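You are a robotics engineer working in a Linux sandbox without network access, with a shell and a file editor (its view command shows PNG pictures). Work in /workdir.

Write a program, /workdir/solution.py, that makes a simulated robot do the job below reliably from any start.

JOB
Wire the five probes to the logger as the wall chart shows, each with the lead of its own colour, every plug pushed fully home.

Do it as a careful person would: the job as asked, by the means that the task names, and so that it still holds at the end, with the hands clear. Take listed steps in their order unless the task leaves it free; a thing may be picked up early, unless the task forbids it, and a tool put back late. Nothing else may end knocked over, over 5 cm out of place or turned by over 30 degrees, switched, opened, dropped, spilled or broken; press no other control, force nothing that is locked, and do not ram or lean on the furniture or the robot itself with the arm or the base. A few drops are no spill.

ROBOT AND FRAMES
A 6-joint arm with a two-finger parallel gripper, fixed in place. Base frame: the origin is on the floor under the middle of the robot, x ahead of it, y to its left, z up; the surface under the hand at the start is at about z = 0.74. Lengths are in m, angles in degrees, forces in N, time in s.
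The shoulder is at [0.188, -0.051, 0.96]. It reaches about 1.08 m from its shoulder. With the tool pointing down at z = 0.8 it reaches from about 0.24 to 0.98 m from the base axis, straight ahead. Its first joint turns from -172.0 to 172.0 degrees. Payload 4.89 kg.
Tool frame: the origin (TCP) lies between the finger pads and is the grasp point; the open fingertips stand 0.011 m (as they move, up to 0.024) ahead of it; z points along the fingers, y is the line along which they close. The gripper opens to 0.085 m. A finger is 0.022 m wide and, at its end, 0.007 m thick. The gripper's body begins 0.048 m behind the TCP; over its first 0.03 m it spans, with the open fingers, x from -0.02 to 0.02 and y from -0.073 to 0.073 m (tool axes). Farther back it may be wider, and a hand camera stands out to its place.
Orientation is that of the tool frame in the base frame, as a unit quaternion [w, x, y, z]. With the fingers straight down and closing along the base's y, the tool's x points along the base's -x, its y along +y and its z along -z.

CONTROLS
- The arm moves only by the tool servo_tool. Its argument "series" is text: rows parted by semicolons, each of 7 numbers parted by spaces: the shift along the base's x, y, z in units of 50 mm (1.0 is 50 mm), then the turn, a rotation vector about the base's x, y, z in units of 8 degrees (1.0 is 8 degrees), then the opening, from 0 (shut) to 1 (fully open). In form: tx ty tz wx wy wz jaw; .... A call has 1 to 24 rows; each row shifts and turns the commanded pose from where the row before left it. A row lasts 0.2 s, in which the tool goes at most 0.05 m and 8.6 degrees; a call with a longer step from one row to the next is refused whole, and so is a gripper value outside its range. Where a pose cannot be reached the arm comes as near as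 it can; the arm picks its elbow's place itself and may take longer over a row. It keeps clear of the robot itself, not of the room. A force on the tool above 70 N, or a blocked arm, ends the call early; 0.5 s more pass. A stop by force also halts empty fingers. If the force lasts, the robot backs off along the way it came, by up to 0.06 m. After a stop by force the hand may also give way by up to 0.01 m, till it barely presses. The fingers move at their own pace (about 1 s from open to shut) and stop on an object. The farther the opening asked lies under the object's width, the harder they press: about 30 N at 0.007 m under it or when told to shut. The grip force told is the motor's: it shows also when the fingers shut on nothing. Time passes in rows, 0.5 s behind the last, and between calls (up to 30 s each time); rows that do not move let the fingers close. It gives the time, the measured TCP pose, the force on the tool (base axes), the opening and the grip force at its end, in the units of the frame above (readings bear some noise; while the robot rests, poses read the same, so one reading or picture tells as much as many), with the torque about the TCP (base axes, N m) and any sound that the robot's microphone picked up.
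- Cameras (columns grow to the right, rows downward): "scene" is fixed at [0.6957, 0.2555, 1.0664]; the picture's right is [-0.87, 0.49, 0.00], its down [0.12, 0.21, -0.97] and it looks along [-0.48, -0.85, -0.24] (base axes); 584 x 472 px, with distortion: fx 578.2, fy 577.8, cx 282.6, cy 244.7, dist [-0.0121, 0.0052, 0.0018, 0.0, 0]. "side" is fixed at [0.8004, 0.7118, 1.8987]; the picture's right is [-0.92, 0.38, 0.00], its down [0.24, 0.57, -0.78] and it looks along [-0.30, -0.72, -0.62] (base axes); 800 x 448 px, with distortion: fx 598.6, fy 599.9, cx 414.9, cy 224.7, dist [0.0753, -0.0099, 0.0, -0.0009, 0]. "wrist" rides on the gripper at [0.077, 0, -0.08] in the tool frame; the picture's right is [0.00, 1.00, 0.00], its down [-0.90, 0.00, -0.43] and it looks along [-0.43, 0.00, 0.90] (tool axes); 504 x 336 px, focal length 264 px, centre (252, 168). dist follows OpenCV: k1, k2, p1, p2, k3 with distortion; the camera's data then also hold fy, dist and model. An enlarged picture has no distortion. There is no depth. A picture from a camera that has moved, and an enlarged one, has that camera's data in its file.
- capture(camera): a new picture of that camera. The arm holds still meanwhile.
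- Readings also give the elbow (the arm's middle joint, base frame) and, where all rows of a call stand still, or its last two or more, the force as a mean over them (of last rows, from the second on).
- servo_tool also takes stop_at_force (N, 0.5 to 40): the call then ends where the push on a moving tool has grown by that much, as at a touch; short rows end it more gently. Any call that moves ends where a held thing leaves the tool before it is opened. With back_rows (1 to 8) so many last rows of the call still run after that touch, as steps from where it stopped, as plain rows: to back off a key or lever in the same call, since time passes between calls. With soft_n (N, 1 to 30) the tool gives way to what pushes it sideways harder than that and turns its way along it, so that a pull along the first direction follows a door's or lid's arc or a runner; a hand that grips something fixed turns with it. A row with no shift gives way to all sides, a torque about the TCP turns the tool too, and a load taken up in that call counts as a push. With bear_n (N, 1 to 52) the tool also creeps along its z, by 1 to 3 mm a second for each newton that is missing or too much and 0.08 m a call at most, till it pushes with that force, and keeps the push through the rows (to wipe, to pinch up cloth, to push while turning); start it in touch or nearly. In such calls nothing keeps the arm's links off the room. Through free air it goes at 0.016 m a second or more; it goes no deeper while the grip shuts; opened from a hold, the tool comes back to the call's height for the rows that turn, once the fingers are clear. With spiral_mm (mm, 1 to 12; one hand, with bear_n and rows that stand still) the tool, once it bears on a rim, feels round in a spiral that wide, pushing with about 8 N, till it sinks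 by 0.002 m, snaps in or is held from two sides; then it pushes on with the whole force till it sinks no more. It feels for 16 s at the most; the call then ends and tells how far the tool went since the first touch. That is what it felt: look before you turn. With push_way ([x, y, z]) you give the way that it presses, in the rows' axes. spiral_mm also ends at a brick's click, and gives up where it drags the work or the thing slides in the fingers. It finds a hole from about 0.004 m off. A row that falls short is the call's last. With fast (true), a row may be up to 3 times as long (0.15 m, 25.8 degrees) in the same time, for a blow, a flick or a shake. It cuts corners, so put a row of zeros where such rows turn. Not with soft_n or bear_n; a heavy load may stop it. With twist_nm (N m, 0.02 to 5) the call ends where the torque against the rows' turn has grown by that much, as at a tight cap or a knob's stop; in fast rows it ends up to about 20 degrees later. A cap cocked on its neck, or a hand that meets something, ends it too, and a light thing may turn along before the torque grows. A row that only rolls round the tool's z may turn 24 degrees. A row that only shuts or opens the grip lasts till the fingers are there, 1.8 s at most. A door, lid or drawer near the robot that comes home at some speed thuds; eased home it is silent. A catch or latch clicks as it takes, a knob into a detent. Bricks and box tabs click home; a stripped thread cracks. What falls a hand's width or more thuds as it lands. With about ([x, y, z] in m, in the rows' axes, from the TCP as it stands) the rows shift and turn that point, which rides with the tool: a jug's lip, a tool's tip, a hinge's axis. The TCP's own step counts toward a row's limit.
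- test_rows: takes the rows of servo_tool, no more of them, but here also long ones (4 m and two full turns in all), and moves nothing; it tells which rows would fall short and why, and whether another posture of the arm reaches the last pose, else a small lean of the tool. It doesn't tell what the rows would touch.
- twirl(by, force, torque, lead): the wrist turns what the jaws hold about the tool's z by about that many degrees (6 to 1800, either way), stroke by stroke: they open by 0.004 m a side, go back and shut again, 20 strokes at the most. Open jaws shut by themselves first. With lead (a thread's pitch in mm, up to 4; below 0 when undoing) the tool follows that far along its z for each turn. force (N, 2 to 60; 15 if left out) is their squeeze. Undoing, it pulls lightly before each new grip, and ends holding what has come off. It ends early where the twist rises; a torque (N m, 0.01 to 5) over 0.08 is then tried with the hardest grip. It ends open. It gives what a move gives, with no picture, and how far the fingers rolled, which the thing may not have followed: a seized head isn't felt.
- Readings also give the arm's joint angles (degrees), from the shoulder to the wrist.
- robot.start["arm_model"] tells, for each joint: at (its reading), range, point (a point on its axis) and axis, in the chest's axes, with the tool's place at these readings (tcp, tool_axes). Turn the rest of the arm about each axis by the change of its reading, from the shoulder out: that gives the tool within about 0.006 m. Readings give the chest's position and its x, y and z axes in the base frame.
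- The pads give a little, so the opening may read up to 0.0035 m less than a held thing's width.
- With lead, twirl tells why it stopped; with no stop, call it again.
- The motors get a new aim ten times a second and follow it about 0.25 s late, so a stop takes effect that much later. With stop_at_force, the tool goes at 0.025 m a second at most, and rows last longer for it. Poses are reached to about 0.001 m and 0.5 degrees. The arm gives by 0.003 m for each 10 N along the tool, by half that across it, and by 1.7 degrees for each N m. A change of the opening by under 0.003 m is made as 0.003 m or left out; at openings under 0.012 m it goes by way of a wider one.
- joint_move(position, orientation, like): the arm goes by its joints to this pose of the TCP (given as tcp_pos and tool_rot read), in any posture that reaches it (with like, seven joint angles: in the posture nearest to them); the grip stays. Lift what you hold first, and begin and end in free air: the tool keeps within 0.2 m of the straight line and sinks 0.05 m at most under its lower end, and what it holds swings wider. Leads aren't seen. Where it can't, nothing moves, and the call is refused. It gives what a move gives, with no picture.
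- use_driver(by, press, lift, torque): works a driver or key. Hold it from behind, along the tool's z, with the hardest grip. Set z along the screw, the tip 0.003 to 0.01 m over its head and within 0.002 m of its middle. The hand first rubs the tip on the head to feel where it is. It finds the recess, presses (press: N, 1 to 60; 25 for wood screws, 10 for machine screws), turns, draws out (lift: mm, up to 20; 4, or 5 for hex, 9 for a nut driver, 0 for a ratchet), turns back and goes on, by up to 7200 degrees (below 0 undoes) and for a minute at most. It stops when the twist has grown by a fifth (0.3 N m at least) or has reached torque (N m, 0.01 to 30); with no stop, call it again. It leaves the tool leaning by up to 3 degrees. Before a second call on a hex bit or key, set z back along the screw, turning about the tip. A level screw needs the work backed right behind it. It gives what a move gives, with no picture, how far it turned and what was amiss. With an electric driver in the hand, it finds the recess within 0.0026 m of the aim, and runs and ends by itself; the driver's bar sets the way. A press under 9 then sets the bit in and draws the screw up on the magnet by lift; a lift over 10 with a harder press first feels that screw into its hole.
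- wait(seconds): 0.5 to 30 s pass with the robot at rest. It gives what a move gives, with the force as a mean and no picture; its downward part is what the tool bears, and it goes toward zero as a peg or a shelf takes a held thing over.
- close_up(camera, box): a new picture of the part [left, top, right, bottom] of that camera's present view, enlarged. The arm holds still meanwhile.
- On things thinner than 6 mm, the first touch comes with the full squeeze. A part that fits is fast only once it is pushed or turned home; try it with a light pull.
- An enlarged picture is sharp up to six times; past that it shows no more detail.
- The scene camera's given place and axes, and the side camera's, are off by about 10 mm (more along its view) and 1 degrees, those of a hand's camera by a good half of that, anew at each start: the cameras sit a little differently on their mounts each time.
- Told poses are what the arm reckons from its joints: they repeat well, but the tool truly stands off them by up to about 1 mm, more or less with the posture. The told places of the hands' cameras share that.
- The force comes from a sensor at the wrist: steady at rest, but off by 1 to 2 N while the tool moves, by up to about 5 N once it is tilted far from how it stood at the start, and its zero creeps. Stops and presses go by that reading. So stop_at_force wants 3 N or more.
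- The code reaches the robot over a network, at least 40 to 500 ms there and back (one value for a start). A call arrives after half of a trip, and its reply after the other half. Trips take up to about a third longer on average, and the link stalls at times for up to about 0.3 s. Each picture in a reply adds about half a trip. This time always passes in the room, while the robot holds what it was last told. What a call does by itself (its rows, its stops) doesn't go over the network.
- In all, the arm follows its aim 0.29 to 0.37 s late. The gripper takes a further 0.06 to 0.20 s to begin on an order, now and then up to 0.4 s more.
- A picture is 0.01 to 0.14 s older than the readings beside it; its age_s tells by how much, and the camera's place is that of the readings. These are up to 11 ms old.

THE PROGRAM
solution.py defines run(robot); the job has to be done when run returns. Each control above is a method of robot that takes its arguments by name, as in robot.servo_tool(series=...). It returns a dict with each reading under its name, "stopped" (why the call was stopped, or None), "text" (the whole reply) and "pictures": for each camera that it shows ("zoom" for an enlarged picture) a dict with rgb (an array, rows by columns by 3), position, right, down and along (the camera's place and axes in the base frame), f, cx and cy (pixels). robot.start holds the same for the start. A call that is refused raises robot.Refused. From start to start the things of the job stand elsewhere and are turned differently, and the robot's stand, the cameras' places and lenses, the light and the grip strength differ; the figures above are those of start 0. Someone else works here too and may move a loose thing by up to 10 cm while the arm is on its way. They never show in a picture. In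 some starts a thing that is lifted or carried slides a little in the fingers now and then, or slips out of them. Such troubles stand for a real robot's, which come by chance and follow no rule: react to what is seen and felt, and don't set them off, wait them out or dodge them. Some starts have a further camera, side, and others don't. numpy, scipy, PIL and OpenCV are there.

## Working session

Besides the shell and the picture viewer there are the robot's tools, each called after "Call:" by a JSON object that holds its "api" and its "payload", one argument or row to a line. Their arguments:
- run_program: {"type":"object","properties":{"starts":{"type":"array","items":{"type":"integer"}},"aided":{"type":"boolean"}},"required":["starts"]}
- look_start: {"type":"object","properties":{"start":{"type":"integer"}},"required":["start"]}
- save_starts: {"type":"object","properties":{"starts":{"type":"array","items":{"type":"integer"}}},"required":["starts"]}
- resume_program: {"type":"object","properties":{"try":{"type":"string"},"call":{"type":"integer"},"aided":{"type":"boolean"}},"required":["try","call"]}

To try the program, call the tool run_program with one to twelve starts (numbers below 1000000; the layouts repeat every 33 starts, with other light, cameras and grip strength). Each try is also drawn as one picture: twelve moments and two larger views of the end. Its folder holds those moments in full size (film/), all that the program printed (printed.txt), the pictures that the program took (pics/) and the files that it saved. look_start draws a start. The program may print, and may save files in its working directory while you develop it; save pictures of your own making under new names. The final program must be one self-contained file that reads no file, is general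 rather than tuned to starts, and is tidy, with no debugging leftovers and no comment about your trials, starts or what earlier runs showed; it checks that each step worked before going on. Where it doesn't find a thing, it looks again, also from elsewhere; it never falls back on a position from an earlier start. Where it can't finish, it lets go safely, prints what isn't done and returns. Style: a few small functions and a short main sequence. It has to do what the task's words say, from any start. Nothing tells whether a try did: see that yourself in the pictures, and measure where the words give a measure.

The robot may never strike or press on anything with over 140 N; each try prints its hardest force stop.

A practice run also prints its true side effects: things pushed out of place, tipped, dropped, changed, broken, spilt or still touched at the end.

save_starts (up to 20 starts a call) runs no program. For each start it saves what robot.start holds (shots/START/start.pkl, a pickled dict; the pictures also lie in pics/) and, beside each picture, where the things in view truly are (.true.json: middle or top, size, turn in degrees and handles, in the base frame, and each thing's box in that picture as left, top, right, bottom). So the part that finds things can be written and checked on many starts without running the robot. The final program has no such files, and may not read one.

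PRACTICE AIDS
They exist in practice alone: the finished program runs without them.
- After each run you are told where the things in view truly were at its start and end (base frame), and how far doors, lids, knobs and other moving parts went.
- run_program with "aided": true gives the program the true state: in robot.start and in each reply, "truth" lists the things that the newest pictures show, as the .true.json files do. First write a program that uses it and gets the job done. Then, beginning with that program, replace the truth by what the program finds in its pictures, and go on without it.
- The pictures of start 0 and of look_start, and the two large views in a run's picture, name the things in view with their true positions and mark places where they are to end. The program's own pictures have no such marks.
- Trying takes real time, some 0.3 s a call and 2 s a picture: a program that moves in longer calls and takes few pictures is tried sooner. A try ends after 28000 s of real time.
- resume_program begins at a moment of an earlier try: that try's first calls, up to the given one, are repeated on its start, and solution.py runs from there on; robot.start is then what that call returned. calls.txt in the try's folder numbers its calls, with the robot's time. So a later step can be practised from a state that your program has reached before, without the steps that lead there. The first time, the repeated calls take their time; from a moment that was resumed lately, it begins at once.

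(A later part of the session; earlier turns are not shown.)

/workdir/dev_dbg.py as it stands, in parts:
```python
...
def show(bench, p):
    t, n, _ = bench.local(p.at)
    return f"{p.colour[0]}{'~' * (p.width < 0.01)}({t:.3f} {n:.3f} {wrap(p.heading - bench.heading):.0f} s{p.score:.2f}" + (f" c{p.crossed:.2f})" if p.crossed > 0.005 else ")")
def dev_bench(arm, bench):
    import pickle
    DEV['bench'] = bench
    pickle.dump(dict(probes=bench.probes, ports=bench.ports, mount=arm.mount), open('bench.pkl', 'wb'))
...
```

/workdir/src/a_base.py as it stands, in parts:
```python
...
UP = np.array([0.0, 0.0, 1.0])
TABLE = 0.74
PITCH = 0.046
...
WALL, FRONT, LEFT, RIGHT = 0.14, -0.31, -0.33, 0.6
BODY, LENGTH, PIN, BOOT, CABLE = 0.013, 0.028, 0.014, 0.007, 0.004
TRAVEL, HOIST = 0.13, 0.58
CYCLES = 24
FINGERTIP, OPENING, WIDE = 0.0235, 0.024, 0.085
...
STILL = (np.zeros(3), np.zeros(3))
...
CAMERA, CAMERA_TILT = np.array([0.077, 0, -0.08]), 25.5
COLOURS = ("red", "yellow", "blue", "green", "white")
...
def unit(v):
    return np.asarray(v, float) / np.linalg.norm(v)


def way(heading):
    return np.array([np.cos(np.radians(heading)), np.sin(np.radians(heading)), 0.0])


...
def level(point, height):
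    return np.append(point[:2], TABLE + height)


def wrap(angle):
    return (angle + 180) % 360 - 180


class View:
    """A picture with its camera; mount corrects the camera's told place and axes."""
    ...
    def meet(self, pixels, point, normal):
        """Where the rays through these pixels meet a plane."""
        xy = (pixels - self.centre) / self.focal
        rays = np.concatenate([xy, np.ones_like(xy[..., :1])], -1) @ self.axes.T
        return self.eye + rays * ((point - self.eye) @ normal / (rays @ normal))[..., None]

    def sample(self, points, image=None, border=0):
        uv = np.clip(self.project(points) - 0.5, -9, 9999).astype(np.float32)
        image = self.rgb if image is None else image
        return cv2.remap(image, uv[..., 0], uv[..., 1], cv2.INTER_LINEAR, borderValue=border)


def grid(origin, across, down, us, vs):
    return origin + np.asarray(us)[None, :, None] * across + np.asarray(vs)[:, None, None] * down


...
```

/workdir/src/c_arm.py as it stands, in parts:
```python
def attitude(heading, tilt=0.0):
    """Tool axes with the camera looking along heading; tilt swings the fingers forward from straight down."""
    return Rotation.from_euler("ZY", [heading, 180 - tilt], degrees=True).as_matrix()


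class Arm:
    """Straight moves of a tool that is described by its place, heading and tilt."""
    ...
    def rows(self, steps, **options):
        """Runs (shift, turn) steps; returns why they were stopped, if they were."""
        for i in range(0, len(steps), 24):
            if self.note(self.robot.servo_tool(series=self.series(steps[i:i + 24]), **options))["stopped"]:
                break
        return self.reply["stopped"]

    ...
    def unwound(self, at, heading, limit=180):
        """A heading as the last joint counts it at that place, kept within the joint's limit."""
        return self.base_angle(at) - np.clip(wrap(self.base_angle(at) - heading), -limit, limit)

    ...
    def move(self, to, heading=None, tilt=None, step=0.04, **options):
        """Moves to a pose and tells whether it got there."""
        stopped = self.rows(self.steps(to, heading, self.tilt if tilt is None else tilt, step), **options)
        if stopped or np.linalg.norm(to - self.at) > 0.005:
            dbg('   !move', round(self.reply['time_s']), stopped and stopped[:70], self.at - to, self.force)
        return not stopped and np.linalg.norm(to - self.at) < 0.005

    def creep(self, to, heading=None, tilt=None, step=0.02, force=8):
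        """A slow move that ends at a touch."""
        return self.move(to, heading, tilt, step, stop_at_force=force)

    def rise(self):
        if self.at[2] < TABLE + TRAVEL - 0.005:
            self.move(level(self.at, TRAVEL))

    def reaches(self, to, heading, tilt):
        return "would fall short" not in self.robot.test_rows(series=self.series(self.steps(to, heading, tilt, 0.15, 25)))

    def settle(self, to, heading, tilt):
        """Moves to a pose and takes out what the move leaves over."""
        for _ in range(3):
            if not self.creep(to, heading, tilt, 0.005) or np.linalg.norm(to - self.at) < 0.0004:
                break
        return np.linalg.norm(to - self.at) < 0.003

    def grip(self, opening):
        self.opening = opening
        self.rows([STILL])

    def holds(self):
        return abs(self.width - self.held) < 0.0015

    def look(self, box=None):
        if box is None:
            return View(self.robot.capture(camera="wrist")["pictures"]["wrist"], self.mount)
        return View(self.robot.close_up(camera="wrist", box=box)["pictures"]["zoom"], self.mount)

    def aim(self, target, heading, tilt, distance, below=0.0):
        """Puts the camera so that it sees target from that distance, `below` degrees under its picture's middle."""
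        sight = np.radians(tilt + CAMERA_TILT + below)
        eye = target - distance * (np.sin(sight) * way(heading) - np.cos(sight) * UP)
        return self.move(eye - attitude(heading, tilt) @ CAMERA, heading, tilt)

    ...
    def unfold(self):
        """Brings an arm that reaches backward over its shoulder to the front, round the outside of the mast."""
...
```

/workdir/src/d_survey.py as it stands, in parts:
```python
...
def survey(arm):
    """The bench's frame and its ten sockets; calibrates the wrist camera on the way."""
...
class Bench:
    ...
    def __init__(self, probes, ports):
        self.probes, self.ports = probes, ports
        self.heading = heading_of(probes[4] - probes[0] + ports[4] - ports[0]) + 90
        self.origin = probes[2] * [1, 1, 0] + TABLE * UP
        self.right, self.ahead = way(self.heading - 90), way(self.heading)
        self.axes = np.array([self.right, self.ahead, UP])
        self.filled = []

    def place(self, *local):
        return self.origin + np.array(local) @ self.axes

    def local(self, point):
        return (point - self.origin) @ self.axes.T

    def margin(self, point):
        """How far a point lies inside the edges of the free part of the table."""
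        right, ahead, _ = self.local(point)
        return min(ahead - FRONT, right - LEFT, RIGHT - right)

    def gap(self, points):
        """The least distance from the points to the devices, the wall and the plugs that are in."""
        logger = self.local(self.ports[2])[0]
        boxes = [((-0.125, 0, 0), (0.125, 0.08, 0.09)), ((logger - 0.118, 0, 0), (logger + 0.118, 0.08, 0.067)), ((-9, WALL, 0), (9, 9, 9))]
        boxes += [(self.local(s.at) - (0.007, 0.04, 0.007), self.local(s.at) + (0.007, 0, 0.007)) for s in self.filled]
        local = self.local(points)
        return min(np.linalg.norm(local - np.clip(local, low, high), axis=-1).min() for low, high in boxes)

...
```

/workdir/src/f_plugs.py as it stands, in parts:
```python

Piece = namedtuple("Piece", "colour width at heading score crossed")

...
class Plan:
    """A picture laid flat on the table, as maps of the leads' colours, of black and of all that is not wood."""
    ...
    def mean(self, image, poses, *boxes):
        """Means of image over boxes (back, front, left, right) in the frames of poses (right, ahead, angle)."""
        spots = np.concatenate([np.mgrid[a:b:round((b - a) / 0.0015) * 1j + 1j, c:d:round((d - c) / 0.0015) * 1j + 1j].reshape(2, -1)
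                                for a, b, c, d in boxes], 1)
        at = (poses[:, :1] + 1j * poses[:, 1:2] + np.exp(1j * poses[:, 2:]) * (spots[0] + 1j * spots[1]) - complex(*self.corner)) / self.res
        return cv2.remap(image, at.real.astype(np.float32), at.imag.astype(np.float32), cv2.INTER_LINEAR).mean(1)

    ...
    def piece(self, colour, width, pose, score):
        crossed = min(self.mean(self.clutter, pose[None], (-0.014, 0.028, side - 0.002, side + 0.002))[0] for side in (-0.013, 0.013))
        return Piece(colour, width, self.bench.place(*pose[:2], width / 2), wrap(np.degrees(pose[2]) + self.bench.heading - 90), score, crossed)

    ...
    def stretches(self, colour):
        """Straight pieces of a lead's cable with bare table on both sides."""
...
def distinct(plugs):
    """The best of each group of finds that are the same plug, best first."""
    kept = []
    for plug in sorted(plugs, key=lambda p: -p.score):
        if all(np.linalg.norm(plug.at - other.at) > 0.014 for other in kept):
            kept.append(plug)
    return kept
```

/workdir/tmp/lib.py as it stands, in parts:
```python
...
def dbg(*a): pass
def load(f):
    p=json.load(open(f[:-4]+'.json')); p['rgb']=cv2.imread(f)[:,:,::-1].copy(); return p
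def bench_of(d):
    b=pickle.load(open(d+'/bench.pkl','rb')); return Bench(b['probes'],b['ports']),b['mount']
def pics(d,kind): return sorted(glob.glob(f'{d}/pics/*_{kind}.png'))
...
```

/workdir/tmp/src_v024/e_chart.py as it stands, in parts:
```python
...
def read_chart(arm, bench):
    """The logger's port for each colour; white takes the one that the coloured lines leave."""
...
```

View /workdir/tmp/b.png

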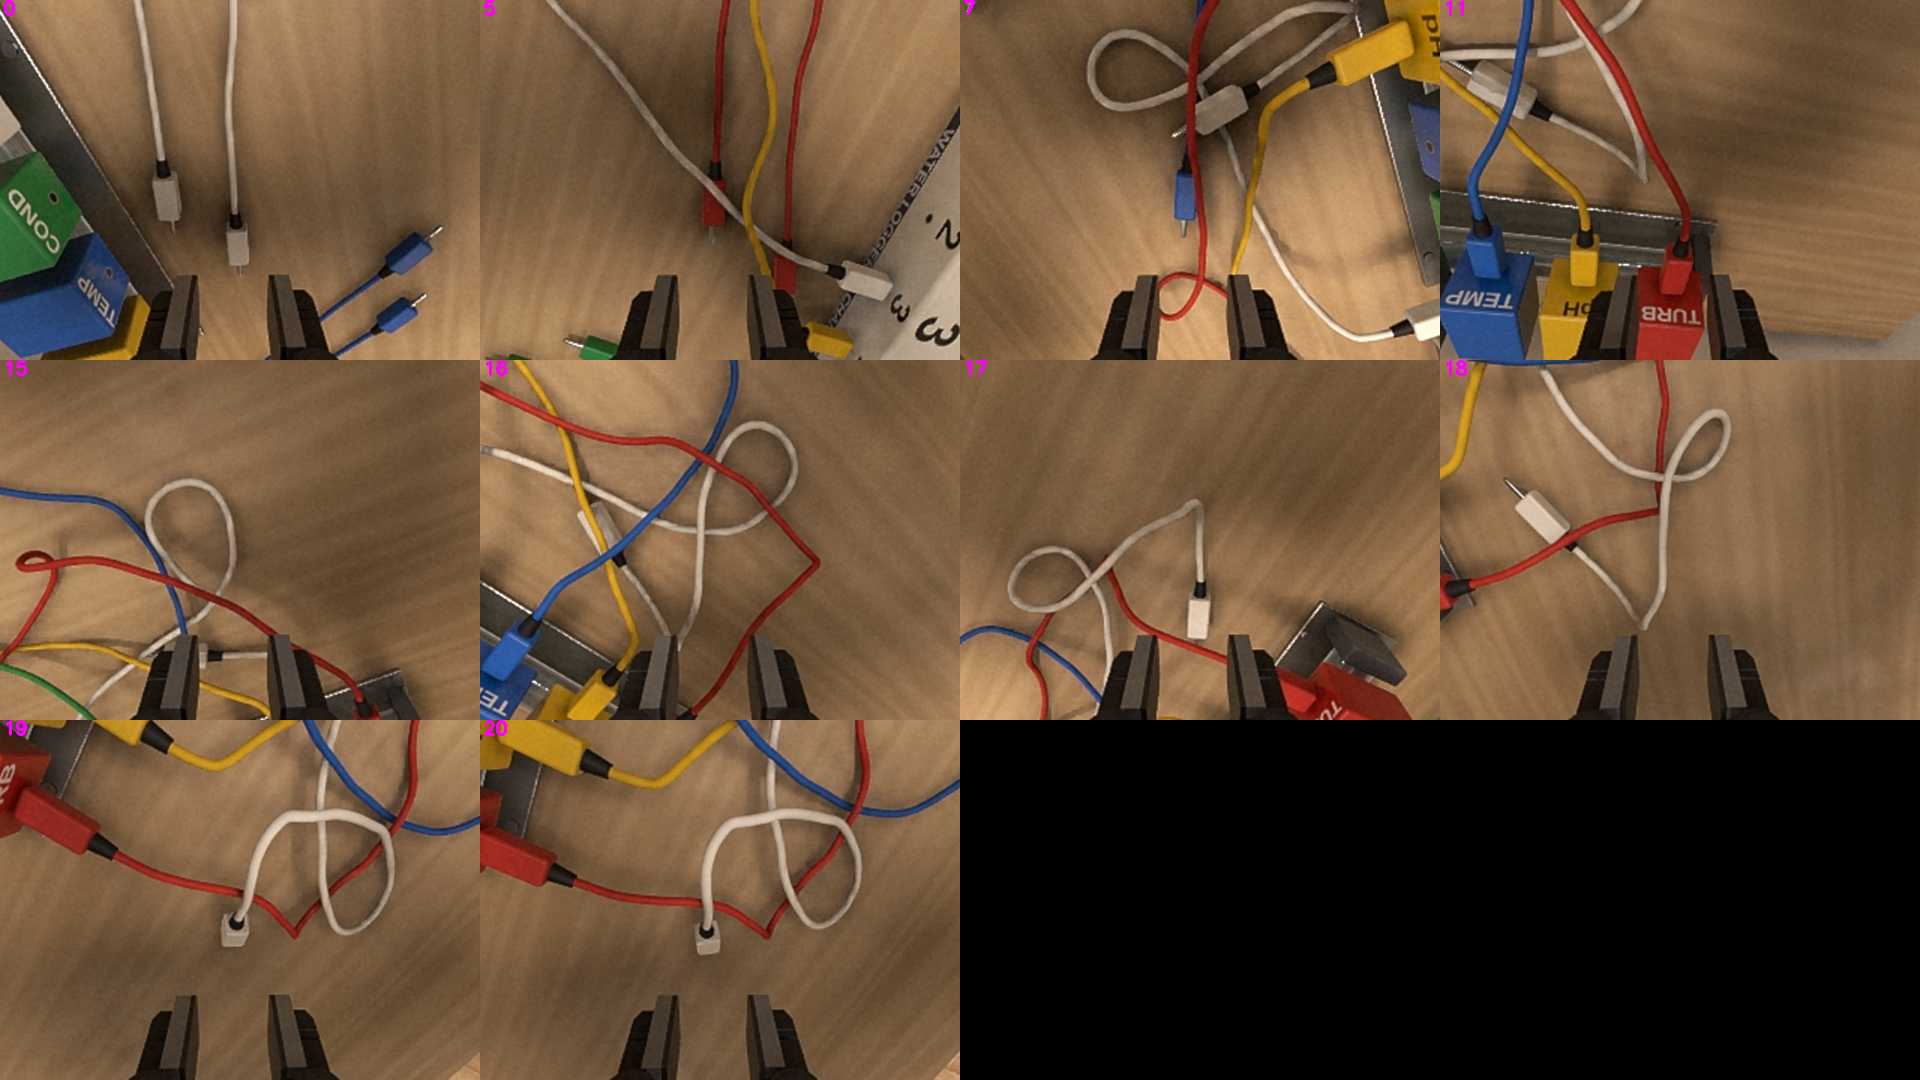

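View /workdir/tmp/a.png

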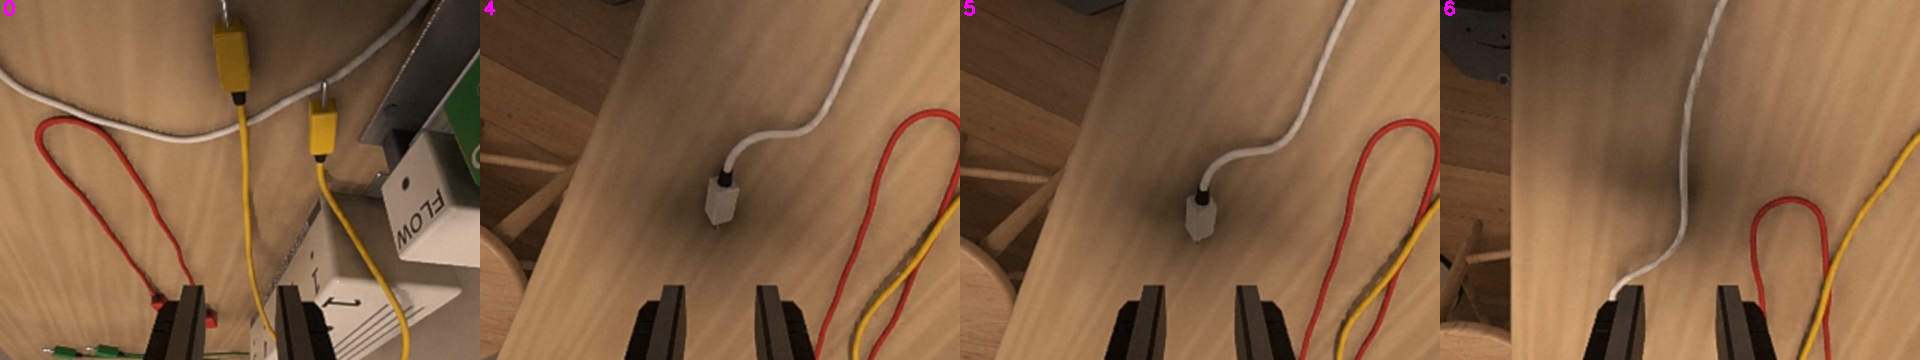

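```bash
cd /workdir && cat > src/g_handle.py <<'E'


Grasp = namedtuple("Grasp", "piece at heading tilt opening")


def grasp_of(arm, piece, tilt=0):
    """A grasp of a plug's body, or of a cable, by its sides."""
    heading = arm.unwound(piece.at, piece.heading, 172)
    tips = piece.at + (tilt / 7000 - 0.004) * way(heading) + (0.008 * np.sin(np.radians(tilt)) - 0.002) * UP
    return Grasp(piece, tips - FINGERTIP * attitude(heading, tilt)[:, 2], heading, tilt, piece.width + 0.011)


def has_room(bench, grasp, least):
    """Whether the hand and its camera can come down to a grasp."""
    hand = [(x * wide, y * (span + grasp.opening / 2), FINGERTIP - up)
            for up, wide, span in HAND for x in (-1, 0, 1) for y in np.linspace(-1, 1, 9)]
    hand += list(CAMERA + list(itertools.product((-0.018, 0.018), repeat=3)))
    hand = grasp.at + hand @ attitude(grasp.heading, grasp.tilt).T
    return all(bench.gap(hand + up * UP) > least for up in (0, 0.02, 0.04, 0.06))


def reachable(arm, grasp):
    return all(arm.reaches(at, grasp.heading, grasp.tilt) for at in (grasp.at, level(grasp.at, TRAVEL)))


def first_grasp(arm, bench, pieces, least):
    grasps = (grasp_of(arm, piece, tilt) for piece in pieces for tilt in (0, 10, 20, 30))
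    return next((grasp for grasp in grasps if has_room(bench, grasp, least) and reachable(arm, grasp)), None)


def nearest(pieces, point):
    return sorted(pieces, key=lambda piece: np.linalg.norm((piece.at - point)[:2]))


def look_closer(arm, bench, pieces):
    """Goes above the first piece that can be grasped and gives the grasp as it is seen from there, or None."""
    grasp = first_grasp(arm, bench, pieces, 0.007)
    dbg('PICK', grasp and show(bench, grasp.piece), grasp and grasp.tilt)
    if not grasp:
        return None
    arm.opening, piece = OPENING, grasp.piece
    arm.move(level(grasp.at, TRAVEL), grasp.heading, grasp.tilt)
    right, ahead, _ = bench.local(piece.at)
    plan = Plan(arm.look(), bench, (right - 0.09, right + 0.09), (ahead - 0.09, ahead + 0.09), 0.0005)
    seen, within = (plan.plugs(piece.colour), 0.025) if piece.width == BODY else (plan.stretches(piece.colour), 0.05)
    same = [p for p in nearest(seen, piece.at) if np.linalg.norm(p.at - piece.at) < within and abs(wrap(p.heading - piece.heading)) < 40]
    dbg('  closer', [show(bench, p) for p in same[:1]])
    return first_grasp(arm, bench, same, 0.003)


def take(arm, grasp):
    """Comes down, grips and tells whether the fingers hold something of the right width."""
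    arm.opening = grasp.opening
    arm.move(level(grasp.at, max(arm.at[2] - TABLE, TRAVEL)), grasp.heading, grasp.tilt)
    if arm.creep(grasp.at + 0.012 * UP):
        arm.settle(grasp.at, grasp.heading, grasp.tilt)
    if np.linalg.norm(arm.at - grasp.at) < 0.006:
        arm.grip(0)
        dbg('  grip', round(arm.reply['time_s']), arm.width, arm.force, round((arm.at - grasp.at)[2] * 1000, 1))
        if abs(arm.width - grasp.piece.width) < (0.0007 if grasp.piece.width == BODY else 0.003):
            arm.held = arm.width
            return True
    let_go(arm, grasp.opening)
    return False


def let_go(arm, opening=OPENING):
    arm.grip(opening)
    arm.creep(arm.at + 0.02 * UP, force=15)
    arm.rise()


def bare_spots(bench, plans, goal):
    """Places on the table for a plug, those that are bare and near goal first."""
    spots = []
    for plan in plans:
        poses = np.mgrid[plan.corner[0] + 0.07:plan.corner[0] + 0.38:0.02, -0.24:-0.11:0.02, 0:1].reshape(3, -1).T
        litter = plan.mean(plan.clutter, poses, (-0.045, 0.045, -0.045, 0.045), (-0.025, 0.025, -0.025, 0.025))
        spots += [(bench.place(*pose), share) for pose, share in zip(poses, litter) if -0.22 < pose[0] < 0.4]
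    return [at for at, share in sorted(spots, key=lambda spot: np.linalg.norm((spot[0] - goal)[:2]) + 1.5 * spot[1])]


def set_down(arm, bench, plans, grasp, tail=np.zeros(3)):
    """Lifts what is held till the plug that lies at tail from it is free, and lays that plug on a bare place."""
    low, high = (grasp.at - grasp.piece.at)[2] + grasp.piece.width / 2 + 0.001, 0.06 + 1.2 * np.linalg.norm(tail)
    ends = [grasp._replace(at=level(spot - tail, low), heading=arm.heading) for spot in bare_spots(bench, plans, arm.at + tail)]
    ends = [end for end in ends if has_room(bench, end, 0.015) and bench.margin(end.at) > 0.04]
    end = next((end.at for end in ends[:30:2] if reachable(arm, end)), level(grasp.at, low))
    dbg('  set down', bench.local(end), bench.axes @ tail)
    for to in (level(0.85 * arm.at + 0.15 * end, max(high, arm.at[2] - TABLE)), level(end + tail / 2, high), end + 0.03 * UP):
        arm.creep(to, tilt=grasp.tilt, force=5)
    arm.creep(level(arm.at, low), step=0.005, force=5)
    let_go(arm, grasp.opening)


def hoist(arm, bench, plans, socket):
    """Lifts the held plug till its whole lead hangs free of the others, and lays the far plug on a bare place."""
    goal = bench.place(min(bench.local(socket.at)[0] + 0.34, 0.33), -0.22, 0)
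    tops = [level(spot + 0.06 * bench.ahead, HOIST) for spot in bare_spots(bench, plans, goal) if np.linalg.norm(spot - socket.at) < 0.43]
    top = next((at for at in tops[:30:2] if arm.reaches(at, bench.heading, -25)), tops[0])
    dbg('  hoist', bench.local(top - 0.06 * bench.ahead))
    right, ahead, _ = bench.local(arm.at)
    route = [(bench.place(right, np.clip(-0.1, ahead - 0.02, ahead + 0.02), 0.15), None, None),
             (bench.place(np.clip(right, 0, 0.3), -0.14, HOIST), bench.heading, -25), (top, None, None), (top - 0.1 * UP, None, None)]
    if arm.follow(route, force=5):
        right = bench.local(top)[0]
        arm.move(bench.place(right - 0.27, -0.14, 0.38), bench.heading, -12, step=0.03)
        arm.move(bench.place(max(right - 0.42, -0.2), -0.13, 0.15), bench.heading, 0, step=0.03)
        arm.move(level(socket.at - 0.08 * bench.ahead, TRAVEL), step=0.03)


def carry(arm, bench, grasp, before):
    """Brings the held plug round the devices to a place before its socket; False if it snags or slips out."""
    above = level(before - 0.035 * bench.ahead, 0.11)
    route = [(above, bench.heading, grasp.tilt), (before, bench.heading, grasp.tilt)]
    if arm.at[2] < TABLE + 0.1:
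        right, ahead, _ = bench.local(0.75 * arm.at + 0.25 * above)
        route = [(arm.at + 0.03 * UP, None, None), (bench.place(right, np.clip(ahead, -0.15, -0.09), 0.11), None, None)] + route
    return arm.follow(route, force=6) and np.linalg.norm(arm.at - before) < 0.005


def push_home(arm, bench):
    """Pushes the held plug on, lets go and tells whether it snapped in."""
    arm.creep(arm.at + 0.026 * bench.ahead, step=0.0015, force=40)
    snapped = "snap" in arm.reply.get("heard", "")
    dbg('  push', snapped, round(bench.local(arm.at)[1] * 1000, 1), bench.axes @ arm.force, round(arm.tilt, 1))
    for _ in range(6):
        if arm.force @ bench.ahead < -6:
            arm.move(arm.at - 0.003 * bench.ahead)
    let_go(arm)
    return snapped


def reseat(arm, bench, socket, out):
    """Grips a plug in its socket by the boot and pushes on its shoulders; False if there is none."""
    boot = Piece(socket.colour, BOOT, socket.at - (LENGTH + max(out, 0) + 0.009) * bench.ahead, bench.heading)
    if not take(arm, grasp_of(arm, boot)):
        return False
    push_home(arm, bench)
    return True


def unplug(arm, bench, socket):
    """Draws a plug out of its socket; gives the grasp, or None."""
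    grasp = grasp_of(arm, Piece(socket.colour, BODY, socket.at - LENGTH / 2 * bench.ahead, bench.heading))
    if not take(arm, grasp):
        return None
    drawn = arm.creep(arm.at - 0.035 * bench.ahead, step=0.003, force=40) and arm.holds()
    dbg('  unplug', drawn, arm.force, arm.reply.get('heard'))
    if not drawn:
        let_go(arm)
        return None
    socket.filled = False
    return grasp


def insert(arm, bench, grasp, socket):
    """Carries the held plug to its socket, feels for the hole and pushes; False if the pin did not go in."""
    tip = attitude(grasp.heading, grasp.tilt).T @ (grasp.piece.at + (LENGTH / 2 + PIN) * way(grasp.heading) - grasp.at)
    mouth = socket.at - attitude(bench.heading, grasp.tilt) @ tip
    if not carry(arm, bench, grasp, mouth - 0.008 * bench.ahead):
        return False
    arm.settle(mouth - 0.004 * bench.ahead, bench.heading, grasp.tilt)
    arm.rows([STILL] * 3, bear_n=12, spiral_mm=6, push_way=bench.ahead.tolist())
    depth = (arm.at + arm.axes @ tip - socket.at) @ bench.ahead
    dbg('  spiral', bench.axes @ (arm.at + arm.axes @ tip - socket.at) * 1000, (arm.reply['stopped'] or '')[17:60], arm.reply.get('heard'))
    if depth < 0.005 or not arm.holds():
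        arm.creep(arm.at - 0.025 * bench.ahead, step=0.005, force=20)
        return False
    socket.filled = push_home(arm, bench) or reseat(arm, bench, socket, 0.003)
    return True


def stands_out(view, bench, socket, res=0.0002):
    """How far a socket's plug stands out from home, by where its black boot begins; None if none is seen."""
    outs = np.arange(-0.009, 0.02, res)
    strip = view.sample(grid(socket.at + 0.004 * UP - LENGTH * bench.ahead, bench.right, -bench.ahead, (-0.001, 0, 0.001), outs))
    light = np.log(strip.max(2).mean(1) + 8)
    drop = np.convolve(light, np.repeat((-0.04, 0.04), 25), "valid")
    dbg('  out', socket.name, round(outs[25 + drop.argmax()] * 1000, 1), round(drop.max(), 2))
    return outs[25 + drop.argmax()] if drop.max() > 0.4 else None


def inspect(arm, bench):
    """The filled sockets whose plugs are not seen fully home, with how far they stand out."""
    doubtful = {}
    for row in (bench.probes, bench.ports):
        arm.rise()
        arm.opening = WIDE
        arm.aim(row[2] - LENGTH * bench.ahead, bench.heading, -15, 0.24)
        view = arm.look([126, 84, 378, 252])
        for socket in bench.sockets:
            if socket.filled and np.linalg.norm(socket.at - row[2]) < 2.5 * PITCH:
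                out = stands_out(view, bench, socket)
                if out is None or abs(out) > 0.0015:
                    doubtful[socket] = out or 0.0
    return doubtful
E
cat > src/h_work.py <<'E'


class Socket:
    def __init__(self, colour, name, at):
        self.colour, self.name, self.at, self.filled, self.pushes = colour, name, at, False, 0


class Lead:
    """A lead's two sockets, its failed tries in a row and how often it has been laid out anew."""

    def __init__(self, colour, bench, port):
        self.colour, self.misses, self.freed = colour, 0, 0
        self.sockets = [Socket(colour, f"the {colour} probe", bench.probes[COLOURS.index(colour)]),
                        Socket(colour, f"port {port}", bench.ports[port - 1])]

    def empty(self):
        return [socket for socket in self.sockets if not socket.filled]


def scan(arm, bench, shift):
    """Plans of the whole table; shift picks other viewpoints."""
    arm.rise()
    arm.opening = WIDE
    aside, ahead = ((0, -0.125), (-0.07, -0.07), (0.05, -0.17))[shift % 3]
    stops, plans = [-0.17 + aside, 0.13 + aside, 0.43 + aside], []
    for across in stops if bench.local(arm.at)[0] < stops[1] else stops[::-1]:
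        arm.move(bench.place(across, ahead, 0.3), bench.heading, -12)
        plans.append(Plan(arm.look(), bench, (across - 0.22, across + 0.22), (FRONT - 0.03, WALL - 0.02), 0.001))
    return plans


def loose_plugs(bench, plans, lead):
    """A lead's plugs that lie on the table, the one that lies freer first."""
    plugs = distinct([plug for plan in plans for plug in plan.plugs(lead.colour) if lead.colour != "white" or bench.margin(plug.at) > 0.01])
    return sorted(plugs[:len(lead.empty())], key=lambda plug: plug.crossed - plug.score - 2 * min(bench.gap(plug.at), 0.1))


def haul(arm, bench, plans, lead, plugs):
    """Pinches a lead's cable near a plug that cannot be grasped, or is not seen, and lays that end elsewhere."""
    cable = [piece for plan in plans for piece in plan.stretches(lead.colour) if bench.margin(piece.at) > 0]
    if plugs:
        plug = plugs[lead.freed % len(plugs)]
        cable = nearest(cable, plug.at - 0.055 * way(plug.heading))
    else:
        cable = nearest(cable, next((s for s in lead.sockets if s.filled), lead.sockets[0]).at)[::-1]
    skip = lead.freed // 2 * 6 % max(len(cable), 1)
    grasp = look_closer(arm, bench, cable[skip:] + cable[:skip])
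    if grasp and take(arm, grasp):
        tail = plug.at - grasp.piece.at if plugs else 0.1 * unit(grasp.at - bench.origin)
        set_down(arm, bench, plans, grasp, tail * [1, 1, 0])


def plug_in(arm, bench, plans, lead, grasp):
    """Puts the held plug into the lead's next socket, or else lays it down; tells whether it went in."""
    socket = lead.empty()[0]
    if len(lead.empty()) == 2:
        hoist(arm, bench, plans, socket)
    if not insert(arm, bench, grasp, socket):
        if arm.width > CABLE / 2:
            set_down(arm, bench, plans, grasp)
        else:
            let_go(arm)
    return socket.filled


def lay_anew(arm, bench, plans, lead, plugs):
    """Frees a lead's loose end: by hoisting the lead again by the plug that is in, or by its cable."""
    filled = [socket for socket in lead.sockets if socket.filled]
    grasp = unplug(arm, bench, filled[0]) if filled and lead.freed % 2 == 0 else None
    if grasp:
        plug_in(arm, bench, plans, lead, grasp)
    else:
        haul(arm, bench, plans, lead, plugs)
    lead.misses, lead.freed = 0, lead.freed + 1


def wire_one(arm, bench, leads):
    """Looks the table over and plugs in, or at least frees, one plug; leads that lie before the devices come first."""
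    plans = scan(arm, bench, sum(lead.misses for lead in leads))
    plugs = {lead: loose_plugs(bench, plans, lead) for lead in leads}
    dbg('SCAN', round(arm.reply['time_s']), [show(bench, p) for c in plugs for p in plugs[c]])
    middle = bench.place(0.1, -0.05, 0)
    lead = min(leads, key=lambda lead: len(lead.empty()) + 2 * (lead.freed // 4) + max([0] + [np.linalg.norm(p.at - middle) for p in plugs[lead]]))
    on_top = lead.freed or len(lead.empty()) == 1
    grasps = (look_closer(arm, bench, [plug]) for plug in plugs[lead][::-1 if lead.misses else 1] if lead.misses < 2)
    grasp = next((grasp for grasp in grasps if grasp and (on_top or grasp.piece.crossed < 0.08)), None)
    if grasp and take(arm, grasp) and plug_in(arm, bench, plans, lead, grasp):
        lead.misses = 0
    elif grasp or not (lead.misses or len(plugs[lead]) == 2):
        lead.misses += 1
    else:
        lay_anew(arm, bench, plans, lead, plugs[lead])


def wire_all(arm, bench, leads):
    """Fills the sockets and checks them; gives those that are not right."""
    for _ in range(CYCLES):
        if any(lead.empty() for lead in leads):
            wire_one(arm, bench, [lead for lead in leads if lead.empty()])
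            continue
        doubtful = inspect(arm, bench)
        if all(socket.pushes == 2 for socket in doubtful):
            return list(doubtful)
        for socket, out in doubtful.items():
            if socket.pushes < 2:
                socket.filled = reseat(arm, bench, socket, out)
                socket.pushes += socket.filled
    return [socket for lead in leads for socket in lead.empty()] + list(inspect(arm, bench))


def run(robot):
    arm = Arm(robot)
    arm.unfold()
    bench = survey(arm)
    dev_bench(arm, bench)
    leads = [Lead(colour, bench, port) for colour, port in read_chart(arm, bench).items()]
    bench.sockets = [socket for lead in leads for socket in lead.sockets]
    undone = wire_all(arm, bench, leads)
    print("Not done: " + ", ".join(socket.name for socket in undone) if undone else "All ten plugs are home.")
E
python3 - <<'E'
s=open('src/c_arm.py').read()
s=s.replace('''    def rise(self''','''    def follow(self, route, force):
        """Creeps from pose to pose with a held thing; False once that snags or slips out."""
        for pose in route:
            self.creep(*pose, force=force)
            if self.reply["stopped"] or not self.holds():
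                return False
        return True

    def rise(self''')
open('src/c_arm.py','w').write(s)
s=open('src/d_survey.py').read()
s=s.replace("self.filled = []","self.sockets = []").replace("for s in self.filled]","for s in self.sockets if s.filled]")
open('src/d_survey.py','w').write(s)
s=open('src/f_plugs.py').read()
s=s.replace('"colour width at heading score crossed")','"colour width at heading score crossed", defaults=(1, 0))')
s=s.replace("crossed = min(self.mean(self.clutter, pose[None], (-0.014, 0.028, side - 0.002, side + 0.002))[0] for side in (-0.013, 0.013))",
"crossed = max(self.mean(self.clutter, pose[None], (-0.022, 0.028, side - 0.004, side + 0.004))[0] for side in (-0.014, 0.014))")
open('src/f_plugs.py','w').write(s)
E
sh build.sh; cat > tmp/t16.py <<'E'
from lib import *
# crossed values in hover pictures
for run in sys.argv[1:]:
    d='/workdir/runs/'+run; b,m=bench_of(d); cyc=-1;n=0
    for f in pics(d,'wrist')[1:]:
        p=json.load(open(f[:-4]+'.json')); z=p['position'][2]
        if abs(z-1.134)<0.006: n+=1; cyc=(n-1)//3
        elif z<0.98 and cyc>=0:
            v=View(load(f),m); c=v.meet(np.array([252.,150.]),UP*TABLE,UP); t,nn,_=b.local(c)
            pl=Plan(v,b,(t-.09,t+.09),(nn-.09,nn+.09),0.0005)
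            ps=nearest([q for col in COLOURS for q in pl.plugs(col) if q.score>0.5],c)[:1]
            print(cyc,[(q.colour[0],round(float(q.score),2),round(float(q.crossed),2)) for q in ps],end=' ')
    print()
E
cd tmp; python3 t16.py 027_start0 027_start21 024_start5
```

```text
0 [('w', 0.91, 0.0)] 1 [('w', 0.97, 0.0)] 2 [('w', 0.97, 0.0)] 3 [('y', 0.94, 0.0)] 4 [('y', 0.95, 0.0)] 5 [('r', 0.69, 0.24)] 6 [('r', 0.56, 0.08)] 7 [('b', 0.73, 0.19)] 8 [('b', 0.94, 0.0)] 9 [('g', 0.92, 0.0)] 10 [('g', 0.94, 0.0)] 11 [] 12 [] 15 [] 16 [] 17 [('w', 0.98, 0.14)] 18 [('w', 0.56, 0.13)] 19 [] 20 [] 22 [] 
0 [('y', 0.61, 0.25)] 1 [('y', 0.92, 0.0)] 2 [('y', 0.85, 0.0)] 3 [('w', 0.98, 0.0)] 4 [('w', 0.55, 0.0)] 5 [] 6 [] 7 [('w', 0.99, 0.0)] 8 [('r', 0.95, 0.0)] 9 [('r', 0.9, 0.0)] 10 [('b', 0.93, 0.0)] 11 [('b', 0.88, 0.0)] 12 [('g', 0.91, 0.0)] 13 [('g', 0.94, 0.0)] 
0 [('w', 0.73, 0.21)] 1 [('r', 0.74, 0.39)] 2 [('y', 0.92, 0.0)] 3 [('y', 0.95, 0.0)] 4 [('b', 0.95, 0.0)] 5 [('w', 0.71, 0.19)] 6 [('b', 0.95, 0.0)] 7 [('w', 0.71, 0.65)] 8 [('r', 0.96, 0.02)] 9 [('r', 0.92, 0.14)] 10 [('g', 0.94, 0.0)] 11 [('g', 0.95, 0.0)] 12 [('w', 0.54, 0.32)] 13 [('w', 0.9, 0.0)] 
```

Call:
{"api": "run_program", "payload": {
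  "starts": [33,40,46]
}}

```text
start 33: the program crashed; ended at 7 s after 5 calls; force stops 0; side effects: none; picture: runs/028_start33/film.png
truly, at the start (base frame, m): red lead middle [0.206, -0.447, 0.744]; red plug middle [0.167, -0.609, 0.746], turned 84.0 degrees; red plug middle [0.145, -0.553, 0.747], turned 70.0 degrees; yellow lead middle [0.154, -0.464, 0.751]; yellow plug middle [0.205, -0.329, 0.746], turned -56.0 degrees; yellow plug middle [0.231, -0.384, 0.746], turned -39.0 degrees; blue lead middle [0.545, -0.254, 0.743]; blue plug middle [0.378, -0.243, 0.746], turned 171.0 degrees; blue plug middle [0.429, -0.211, 0.746], turned 143.0 degrees; green lead middle [0.065, -0.732, 0.743]; green plug middle [-0.032, -0.601, 0.746], turned 139.0 degrees; green plug middle [0.027, -0.611, 0.746], turned 109.0 degrees; white lead middle [0.286, -0.439, 0.744]; white plug middle [0.422, -0.348, 0.746], turned 87.0 degrees; white plug middle [0.407, -0.4, 0.746], turned 99.0 degrees
truly, at the end (base frame, m): red lead middle [0.206, -0.447, 0.744]; red plug middle [0.167, -0.609, 0.746], turned 84.0 degrees; red plug middle [0.145, -0.553, 0.747], turned 70.0 degrees; yellow lead middle [0.154, -0.464, 0.751]; yellow plug middle [0.205, -0.329, 0.746], turned -56.0 degrees; yellow plug middle [0.231, -0.384, 0.746], turned -39.0 degrees; blue lead middle [0.545, -0.254, 0.743]; blue plug middle [0.378, -0.243, 0.746], turned 171.0 degrees; blue plug middle [0.429, -0.211, 0.746], turned 143.0 degrees; green lead middle [0.065, -0.732, 0.743]; green plug middle [-0.032, -0.601, 0.746], turned 139.0 degrees; green plug middle [0.027, -0.611, 0.746], turned 109.0 degrees; white lead middle [0.286, -0.439, 0.744]; white plug middle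 [0.422, -0.348, 0.746], turned 87.0 degrees; white plug middle [0.407, -0.4, 0.746], turned 99.0 degrees
Traceback (most recent call last):
  File "solution.py", line 852, in run
    bench = survey(arm)
  File "solution.py", line 357, in survey
    probes, probe_pictures = survey_row(arm, [middle], heading)
                             ~~~~~~~~~~^^^^^^^^^^^^^^^^^^^^^^^^
  File "solution.py", line 330, in survey_row
    raise Failure("a row of sockets was not found")
<run_path>.Failure: a row of sockets was not found

start 40: the program ran to its end; ended at 957 s after 474 calls; force stops 0; side effects: none; picture: runs/028_start40/film.png
truly, at the start (base frame, m): red lead middle [0.425, -0.426, 0.743]; red plug middle [0.495, -0.578, 0.746], turned -80.0 degrees; red plug middle [0.443, -0.548, 0.746], turned -69.0 degrees; yellow lead middle [0.311, -0.432, 0.743]; yellow plug middle [0.32, -0.265, 0.746], turned 61.0 degrees; yellow plug middle [0.352, -0.316, 0.746], turned 100.0 degrees; blue lead middle [0.545, 0.013, 0.743]; blue plug middle [0.383, -0.024, 0.746], turned -173.0 degrees; blue plug middle [0.423, 0.021, 0.746], turned 160.0 degrees; green lead middle [0.553, -0.651, 0.743]; green plug middle [0.403, -0.713, 0.746], turned -145.0 degrees; green plug middle [0.427, -0.657, 0.746], turned -175.0 degrees; white lead middle [0.543, -0.23, 0.743]; white plug middle [0.531, -0.064, 0.746], turned 105.0 degrees; white plug middle [0.569, -0.11, 0.746], turned 70.0 degrees
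truly, at the end (base frame, m): red lead middle [0.484, -0.238, 0.765]; red plug middle [0.583, -0.053, 0.801], turned -41.0 degrees; red plug middle [0.583, -0.389, 0.774], turned -40.0 degrees; yellow lead middle [0.494, -0.291, 0.763]; yellow plug middle [0.583, -0.099, 0.801], turned -12.0 degrees; yellow plug middle [0.583, -0.481, 0.774], turned 44.0 degrees; blue lead middle [0.48, -0.274, 0.767]; blue plug middle [0.583, -0.343, 0.774], turned 179.0 degrees; blue plug middle [0.583, -0.145, 0.801], turned -35.0 degrees; green lead middle [0.478, -0.339, 0.761]; green plug middle [0.583, -0.191, 0.801], turned 57.0 degrees; green plug middle [0.583, -0.527, 0.774], turned 20.0 degrees; white lead middle [0.454, -0.345, 0.756]; white plug middle [0.583, -0.237, 0.801], turned -51.0 degrees; white plug middle [0.583, -0.435, 0.774], turned 56.0 degrees
All ten plugs are home.

start 46: the program ran to its end; ended at 1424 s after 772 calls; force stops 0; side effects: none; picture: runs/028_start46/film.png
truly, at the start (base frame, m): red lead middle [0.174, -0.614, 0.746]; red plug middle [0.055, -0.731, 0.747], turned 41.0 degrees; red plug middle [0.064, -0.669, 0.747], turned 35.0 degrees; yellow lead middle [0.167, -0.61, 0.744]; yellow plug middle [0.202, -0.445, 0.746], turned 49.0 degrees; yellow plug middle [0.227, -0.506, 0.747], turned -106.0 degrees; blue lead middle [0.53, -0.407, 0.743]; blue plug middle [0.383, -0.325, 0.746], turned 141.0 degrees; blue plug middle [0.443, -0.331, 0.746], turned 110.0 degrees; green lead middle [0.108, -0.674, 0.744]; green plug middle [-0.06, -0.671, 0.746], turned -142.0 degrees; green plug middle [-0.006, -0.637, 0.746], turned -81.0 degrees; white lead middle [0.284, -0.536, 0.743]; white plug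 middle [0.353, -0.389, 0.746], turned 174.0 degrees; white plug middle [0.367, -0.439, 0.746], turned 47.0 degrees; clipboard middle [-0.141, -1.018, 0.749], turned -131.0 degrees
truly, at the end (base frame, m): red lead middle [0.295, -0.533, 0.761]; red plug middle [0.481, -0.485, 0.801], turned 60.0 degrees; red plug middle [0.243, -0.723, 0.774], turned 26.0 degrees; yellow lead middle [0.295, -0.579, 0.775]; yellow plug middle [0.447, -0.518, 0.801], turned 33.0 degrees; yellow plug middle [0.345, -0.596, 0.75], turned -151.0 degrees; blue lead middle [0.303, -0.538, 0.77]; blue plug middle [0.276, -0.69, 0.774], turned -113.0 degrees; blue plug middle [0.416, -0.55, 0.801], turned -162.0 degrees; green lead middle [0.219, -0.644, 0.776]; green plug middle [0.383, -0.583, 0.801], turned 34.0 degrees; green plug middle [0.146, -0.82, 0.774], turned -136.0 degrees; white lead middle [0.191, -0.594, 0.757]; white plug middle [0.211, -0.755, 0.774], turned 161.0 degrees; white plug middle [0.351, -0.615, 0.801], turned 153.0 degrees
Not done: port 4
```

```bash
cd /workdir; cat > tmp/rep.sh <<'E'
for d in $(ls -d /workdir/runs/$1_*); do echo "== $d"; python3 /workdir/tmp/show.py $d | cut -c1-${2:-400}; done
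E
sh tmp/rep.sh 028
```

```text
== /workdir/runs/028_start33
== /workdir/runs/028_start40
0 SCAN 35  | PICK None None | PICK None None | PICK w~(0.020 -0.068 85 s0.81) 10 | closer [w~(0.022 -0.066 85 s0.79)] | grip 51 0.0036 [0.6 2.3 10.4] 0.9 | set down [0.042 -0.122 0.024] [-0.102 0.002 0.]
2 SCAN 175  | PICK w(0.298 -0.256 -92 s0.83 c0.01) 0 | closer [w(0.297 -0.256 -91 s0.83 c0.03)] | grip 191 0.0177 [0.1 0. -0.2] -0.5
5 SCAN 346  | PICK y(0.269 -0.203 -57 s0.69 c0.37) 0 | closer [y(0.268 -0.202 -54 s0.73 c0.32)] | grip 360 0.0184 [5.3 6. 13.5] 1.2 | !move 364 None [-0.003 -0.001 -0.007] [-0.1 -0.1 -0.2]
6 SCAN 373  | PICK y(0.268 -0.201 -54 s0.72 c0.44) 0 | closer [y(0.269 -0.203 -59 s0.70 c0.41)] | grip 388 0.0177 [7.5 5. 13.2] 1.2 | !move 392 None [-0.003 -0.001 -0.007] [-0.4 -0.1 -0.1]
== /workdir/runs/028_start46
0 SCAN 42  | PICK y(0.079 -0.235 119 s0.92) 0 | closer [y(0.079 -0.237 119 s0.96)] | grip 58 0.0131 [-0.1 0.2 0.1] 0.1 | hoist [0.28 -0.24 0.58] | !move 89 None [0.144 0.098 -0.004] [-0.8 0.6 -0.6] | spiral [0.9 11.6 -0.6] sank None | push True -11.3 [2.1 -2.5 2.4] -5.0
1 SCAN 137  | PICK None None
2 SCAN 147  | PICK None None | grip 166 0.0131 [-1.7 -0.5 0.4] 0.3 | unplug True [-0.5 -0.8 0.] pop | hoist [0.35 -0.14 0.58] | !move 199 None [0.181 0.256 -0.001] [-1.3 0.5 -0.4] | !move 202 None [0.154 0.220 0.082] [-1.1 0.9 0.] | spiral [0.8 10.3 0.0] sank None | push True -13.0 [2.2 -2.0 1.2] -5.1
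3 SCAN 236  | PICK y(0.075 -0.284 63 s0.47 c0.53) 0 | closer [y(0.073 -0.283 64 s0.73 c0.59)] | !move 250 r3F [0.000 -0.000 0.007] [-0.9 -0.1 3.]
4 SCAN 264  | PICK None None | PICK y~(-0.051 -0.076 15 s1.00) 0 | closer [y~(-0.045 -0.080 5 s1.00)] | grip 282 0.0025 [-1.9 -1.3 5.] 0.4 | set down [-0.069 -0.166 0.024] [-0.020 0.046 0.] | !move 286 r3F [0.003 -0.006 -0.052] [0.9 -2. -1.6] | !move 287 r1F [0.013 -0.060 -0.052] [1.8 -3.6 -2.4] | !move 289 r1F [0.036 -0.068 0.014] [1.9 -3.6 -2.9] | !move 292 r9F [-0.000 0.000 0.003] [1. -2.6 2.]
5 SCAN 304  | PICK y(0.075 -0.284 65 s0.42 c0.58) 0 | closer [y(0.075 -0.284 65 s0.69 c0.71)] | !move 318 r3F [0.000 -0.000 0.007] [0.1 -0.4 2.9]
6 SCAN 332  | PICK None None | grip 350 0.0131 [-3.2 -2.2 0.7] 0.8 | unplug True [-0.4 -1.1 0.1] pop | hoist [0.33 -0.14 0.58] | !move 383 None [0.169 0.243 -0.001] [-1.3 0.6 -0.8] | !move 386 None [0.136 0.199 0.078] [-1.6 0.7 -0.1] | spiral [0.8 10.6 0.4] sank None | push True -13.2 [1.9 -1.3 1.3] -3.9
7 SCAN 422  | PICK y(0.063 -0.277 46 s0.42 c0.58) 0 | closer [y(0.063 -0.278 46 s0.59 c0.63)] | !move 436 r3F [0.000 -0.001 0.008] [-0.8 -0.5 2.9]
8 SCAN 449  | PICK y~(-0.078 -0.234 165 s1.00) 0 | closer [y~(-0.077 -0.235 165 s1.00)] | !move 468 r3F [0.000 -0.000 0.000] [-1.1 -0.8 0.5] | grip 470 0.0025 [-1.1 -1. 0.3] 0.7 | set down [-0.158 -0.145 0.024] [-0.031 -0.094 0.] | !move 481 r4F [-0.031 -0.018 -0.001] [-0.7 -4.5 -1.9] | !move 489 r6F [0.000 -0.000 0.012] [-0.8 0.1 0.3]
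9 SCAN 508  | PICK w(0.053 -0.095 -29 s0.88 c0.03) 0 | closer [w(0.055 -0.095 -33 s0.95 c0.02)] | grip 526 0.0127 [-1.2 -0.8 0.7] 0.1 | hoist [0.34 -0.22 0.58] | !move 556 None [0.202 0.176 -0.002] [-1.4 0.6 0.1] | !move 567 None [0.033 0.030 0.014] [-1.2 0.6 0.1] | spiral [0.9 7.0 -5.8] sank None | push False -18.7 [2.3 -3.0 2.3] -4.8 | grip 612 0.008 [-2.5 -0.4 0.1] 0.6 | push True -37.5 [2.2 -4
10 SCAN 630  | PICK w(0.184 -0.204 -76 s0.94 c0.32) 0 | closer [w(0.186 -0.203 -75 s0.88 c0.42)] | !move 644 r3F [0.000 0.000 0.008] [-1.5 -0.8 1.6]
11 SCAN 657  | PICK w(0.185 -0.205 -78 s0.93 c0.41) 0 | closer [w(0.186 -0.203 -75 s0.89 c0.43)] | !move 671 r3F [-0.000 -0.000 0.008] [-0.8 0. 1.3]
12 SCAN 685  | grip 701 0.0131 [-2.8 -1.6 0.1] -0.3 | unplug True [-0.3 -1.1 -0.1] pop | hoist [0.33 -0.22 0.58] | !move 730 None [0.001 0.000 -0.008] [-1. -0.2 -0.9] | !move 732 None [0.168 0.142 -0.009] [-0.6 0.2 -0.7] | !move 742 None [0.007 0.006 0.003] [-1.2 -0.6 0.3] | spiral [0.7 9.5 -0.6] sank None | push True -15.1 [1.6 0.0 1.5] -3.3
13 SCAN 779  | PICK w(0.248 -0.177 -106 s0.94 c0.23) 0 | closer [w(0.249 -0.177 -108 s0.92 c0.24)] | !move 794 r3F [0.000 -0.000 0.008] [-0.4 -1.1 0.3]
14 SCAN 808  | PICK w(0.249 -0.178 -106 s0.94 c0.22) 0 | closer [w(0.249 -0.178 -107 s0.92 c0.22)] | !move 823 r3F [0.000 -0.001 0.008] [-1.1 -0.7 1.]
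15 SCAN 837  | PICK w~(0.122 -0.195 -60 s0.51 c0.35) 0 | closer [w~(0.112 -0.201 -60 s0.61 c0.15)] | !move 852 r3F [-0.000 -0.000 0.004] [0.4 -1.4 1.3] | grip 853 0.0032 [-1.7 -0.8 2.5] 4.3 | set down [0.154 -0.144 0.024] [0.135 0.024 0.]
17 SCAN 948  | PICK r(0.171 -0.186 -102 s0.81 c0.12) 0 | closer [r(0.172 -0.186 -102 s0.91 c0.11)] | PICK r(0.229 -0.156 -82 s0.85 c0.17) 0 | closer [r(0.230 -0.155 -81 s0.96 c0.16)] | PICK r~(0.148 -0.168 -75 s0.54 c0.27) 0 | closer [r~(0.151 -0.168 -75 s0.53 c0.34)] | !move 969 r3F [0.000 -0.000 0.013] [0.2 -1. 0.1]
18 SCAN 983  | PICK r(0.229 -0.156 -84 s0.85 c0.14) 0 | closer [r(0.230 -0.155 -82 s0.96 c0.12)] | grip 999 0.0127 [-0.8 -1.1 0.1] -0.1 | hoist [0.3 -0.16 0.58] | !move 1025 None [0.000 0.000 -0.061] [-1.6 0. -1.1] | !move 1026 None [0.024 0.080 -0.061] [-1.3 0.1 -0.7] | !move 1028 None [0.021 0.074 0.033] [-1.7 -0.1 -0.3] | spiral [0.8 10.0 -1.3] sank None | push True -13.7 [2.8 -3.3 1.7] -5.6
20 SCAN 1124  | PICK g(0.270 -0.212 -83 s0.88) 0 | closer [g(0.272 -0.211 -81 s0.94)] | grip 1141 0.0131 [-1.3 -1.4 0.6] -0.2 | hoist [0.34 -0.22 0.58] | !move 1167 None [-0.006 0.007 -0.077] [-1. 0.2 -1.] | !move 1168 None [0.056 0.043 -0.076] [-1.1 0.3 -0.5] | !move 1170 None [0.042 0.033 0.016] [-1.3 0. 0.2] | spiral [0.8 11.3 -1.8] sank None | push True -13.2 [2.4 -3.2 2.1] -4.2
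22 SCAN 1271  | PICK b(-0.177 -0.145 175 s0.85) 0 | closer [b(-0.176 -0.148 175 s0.97)] | grip 1290 0.0127 [-0.4 -1.4 0.5] -0.1 | hoist [0.32 -0.22 0.58] | !move 1325 None [0.177 0.157 -0.001] [-1.4 -0.3 -0.6] | spiral [0.8 11.9 -0.7] sank None | push True -11.6 [3.2 -3.0 1.7] -3.8
OK 16:w 19:r 21:g 23:b
outs 9 -0.8 0.2 0.86 []
Not done: port 4Traceback (most recent call last):
  File "/workdir/tmp/show.py", line 4, in <module>
    for l in open(d+'/dbg.txt'):
             ~~~~^^^^^^^^^^^^^^
FileNotFoundError: [Errno 2] No such file or directory: '/workdir/runs/028_start33/dbg.txt'
Traceback (most recent call last):
  File "/workdir/tmp/show.py", line 16, in <module>
    if ok and len(sys.argv)<=2: oks.append(f"{i}:"+[l[5] for l in c if l.startswith('PICK')][0])
                                                   ~~~~~~~~~~~~~~~~~~~~~~~~~~~~~~~~~~~~~~~~~^^^
IndexError: list index out of range
```

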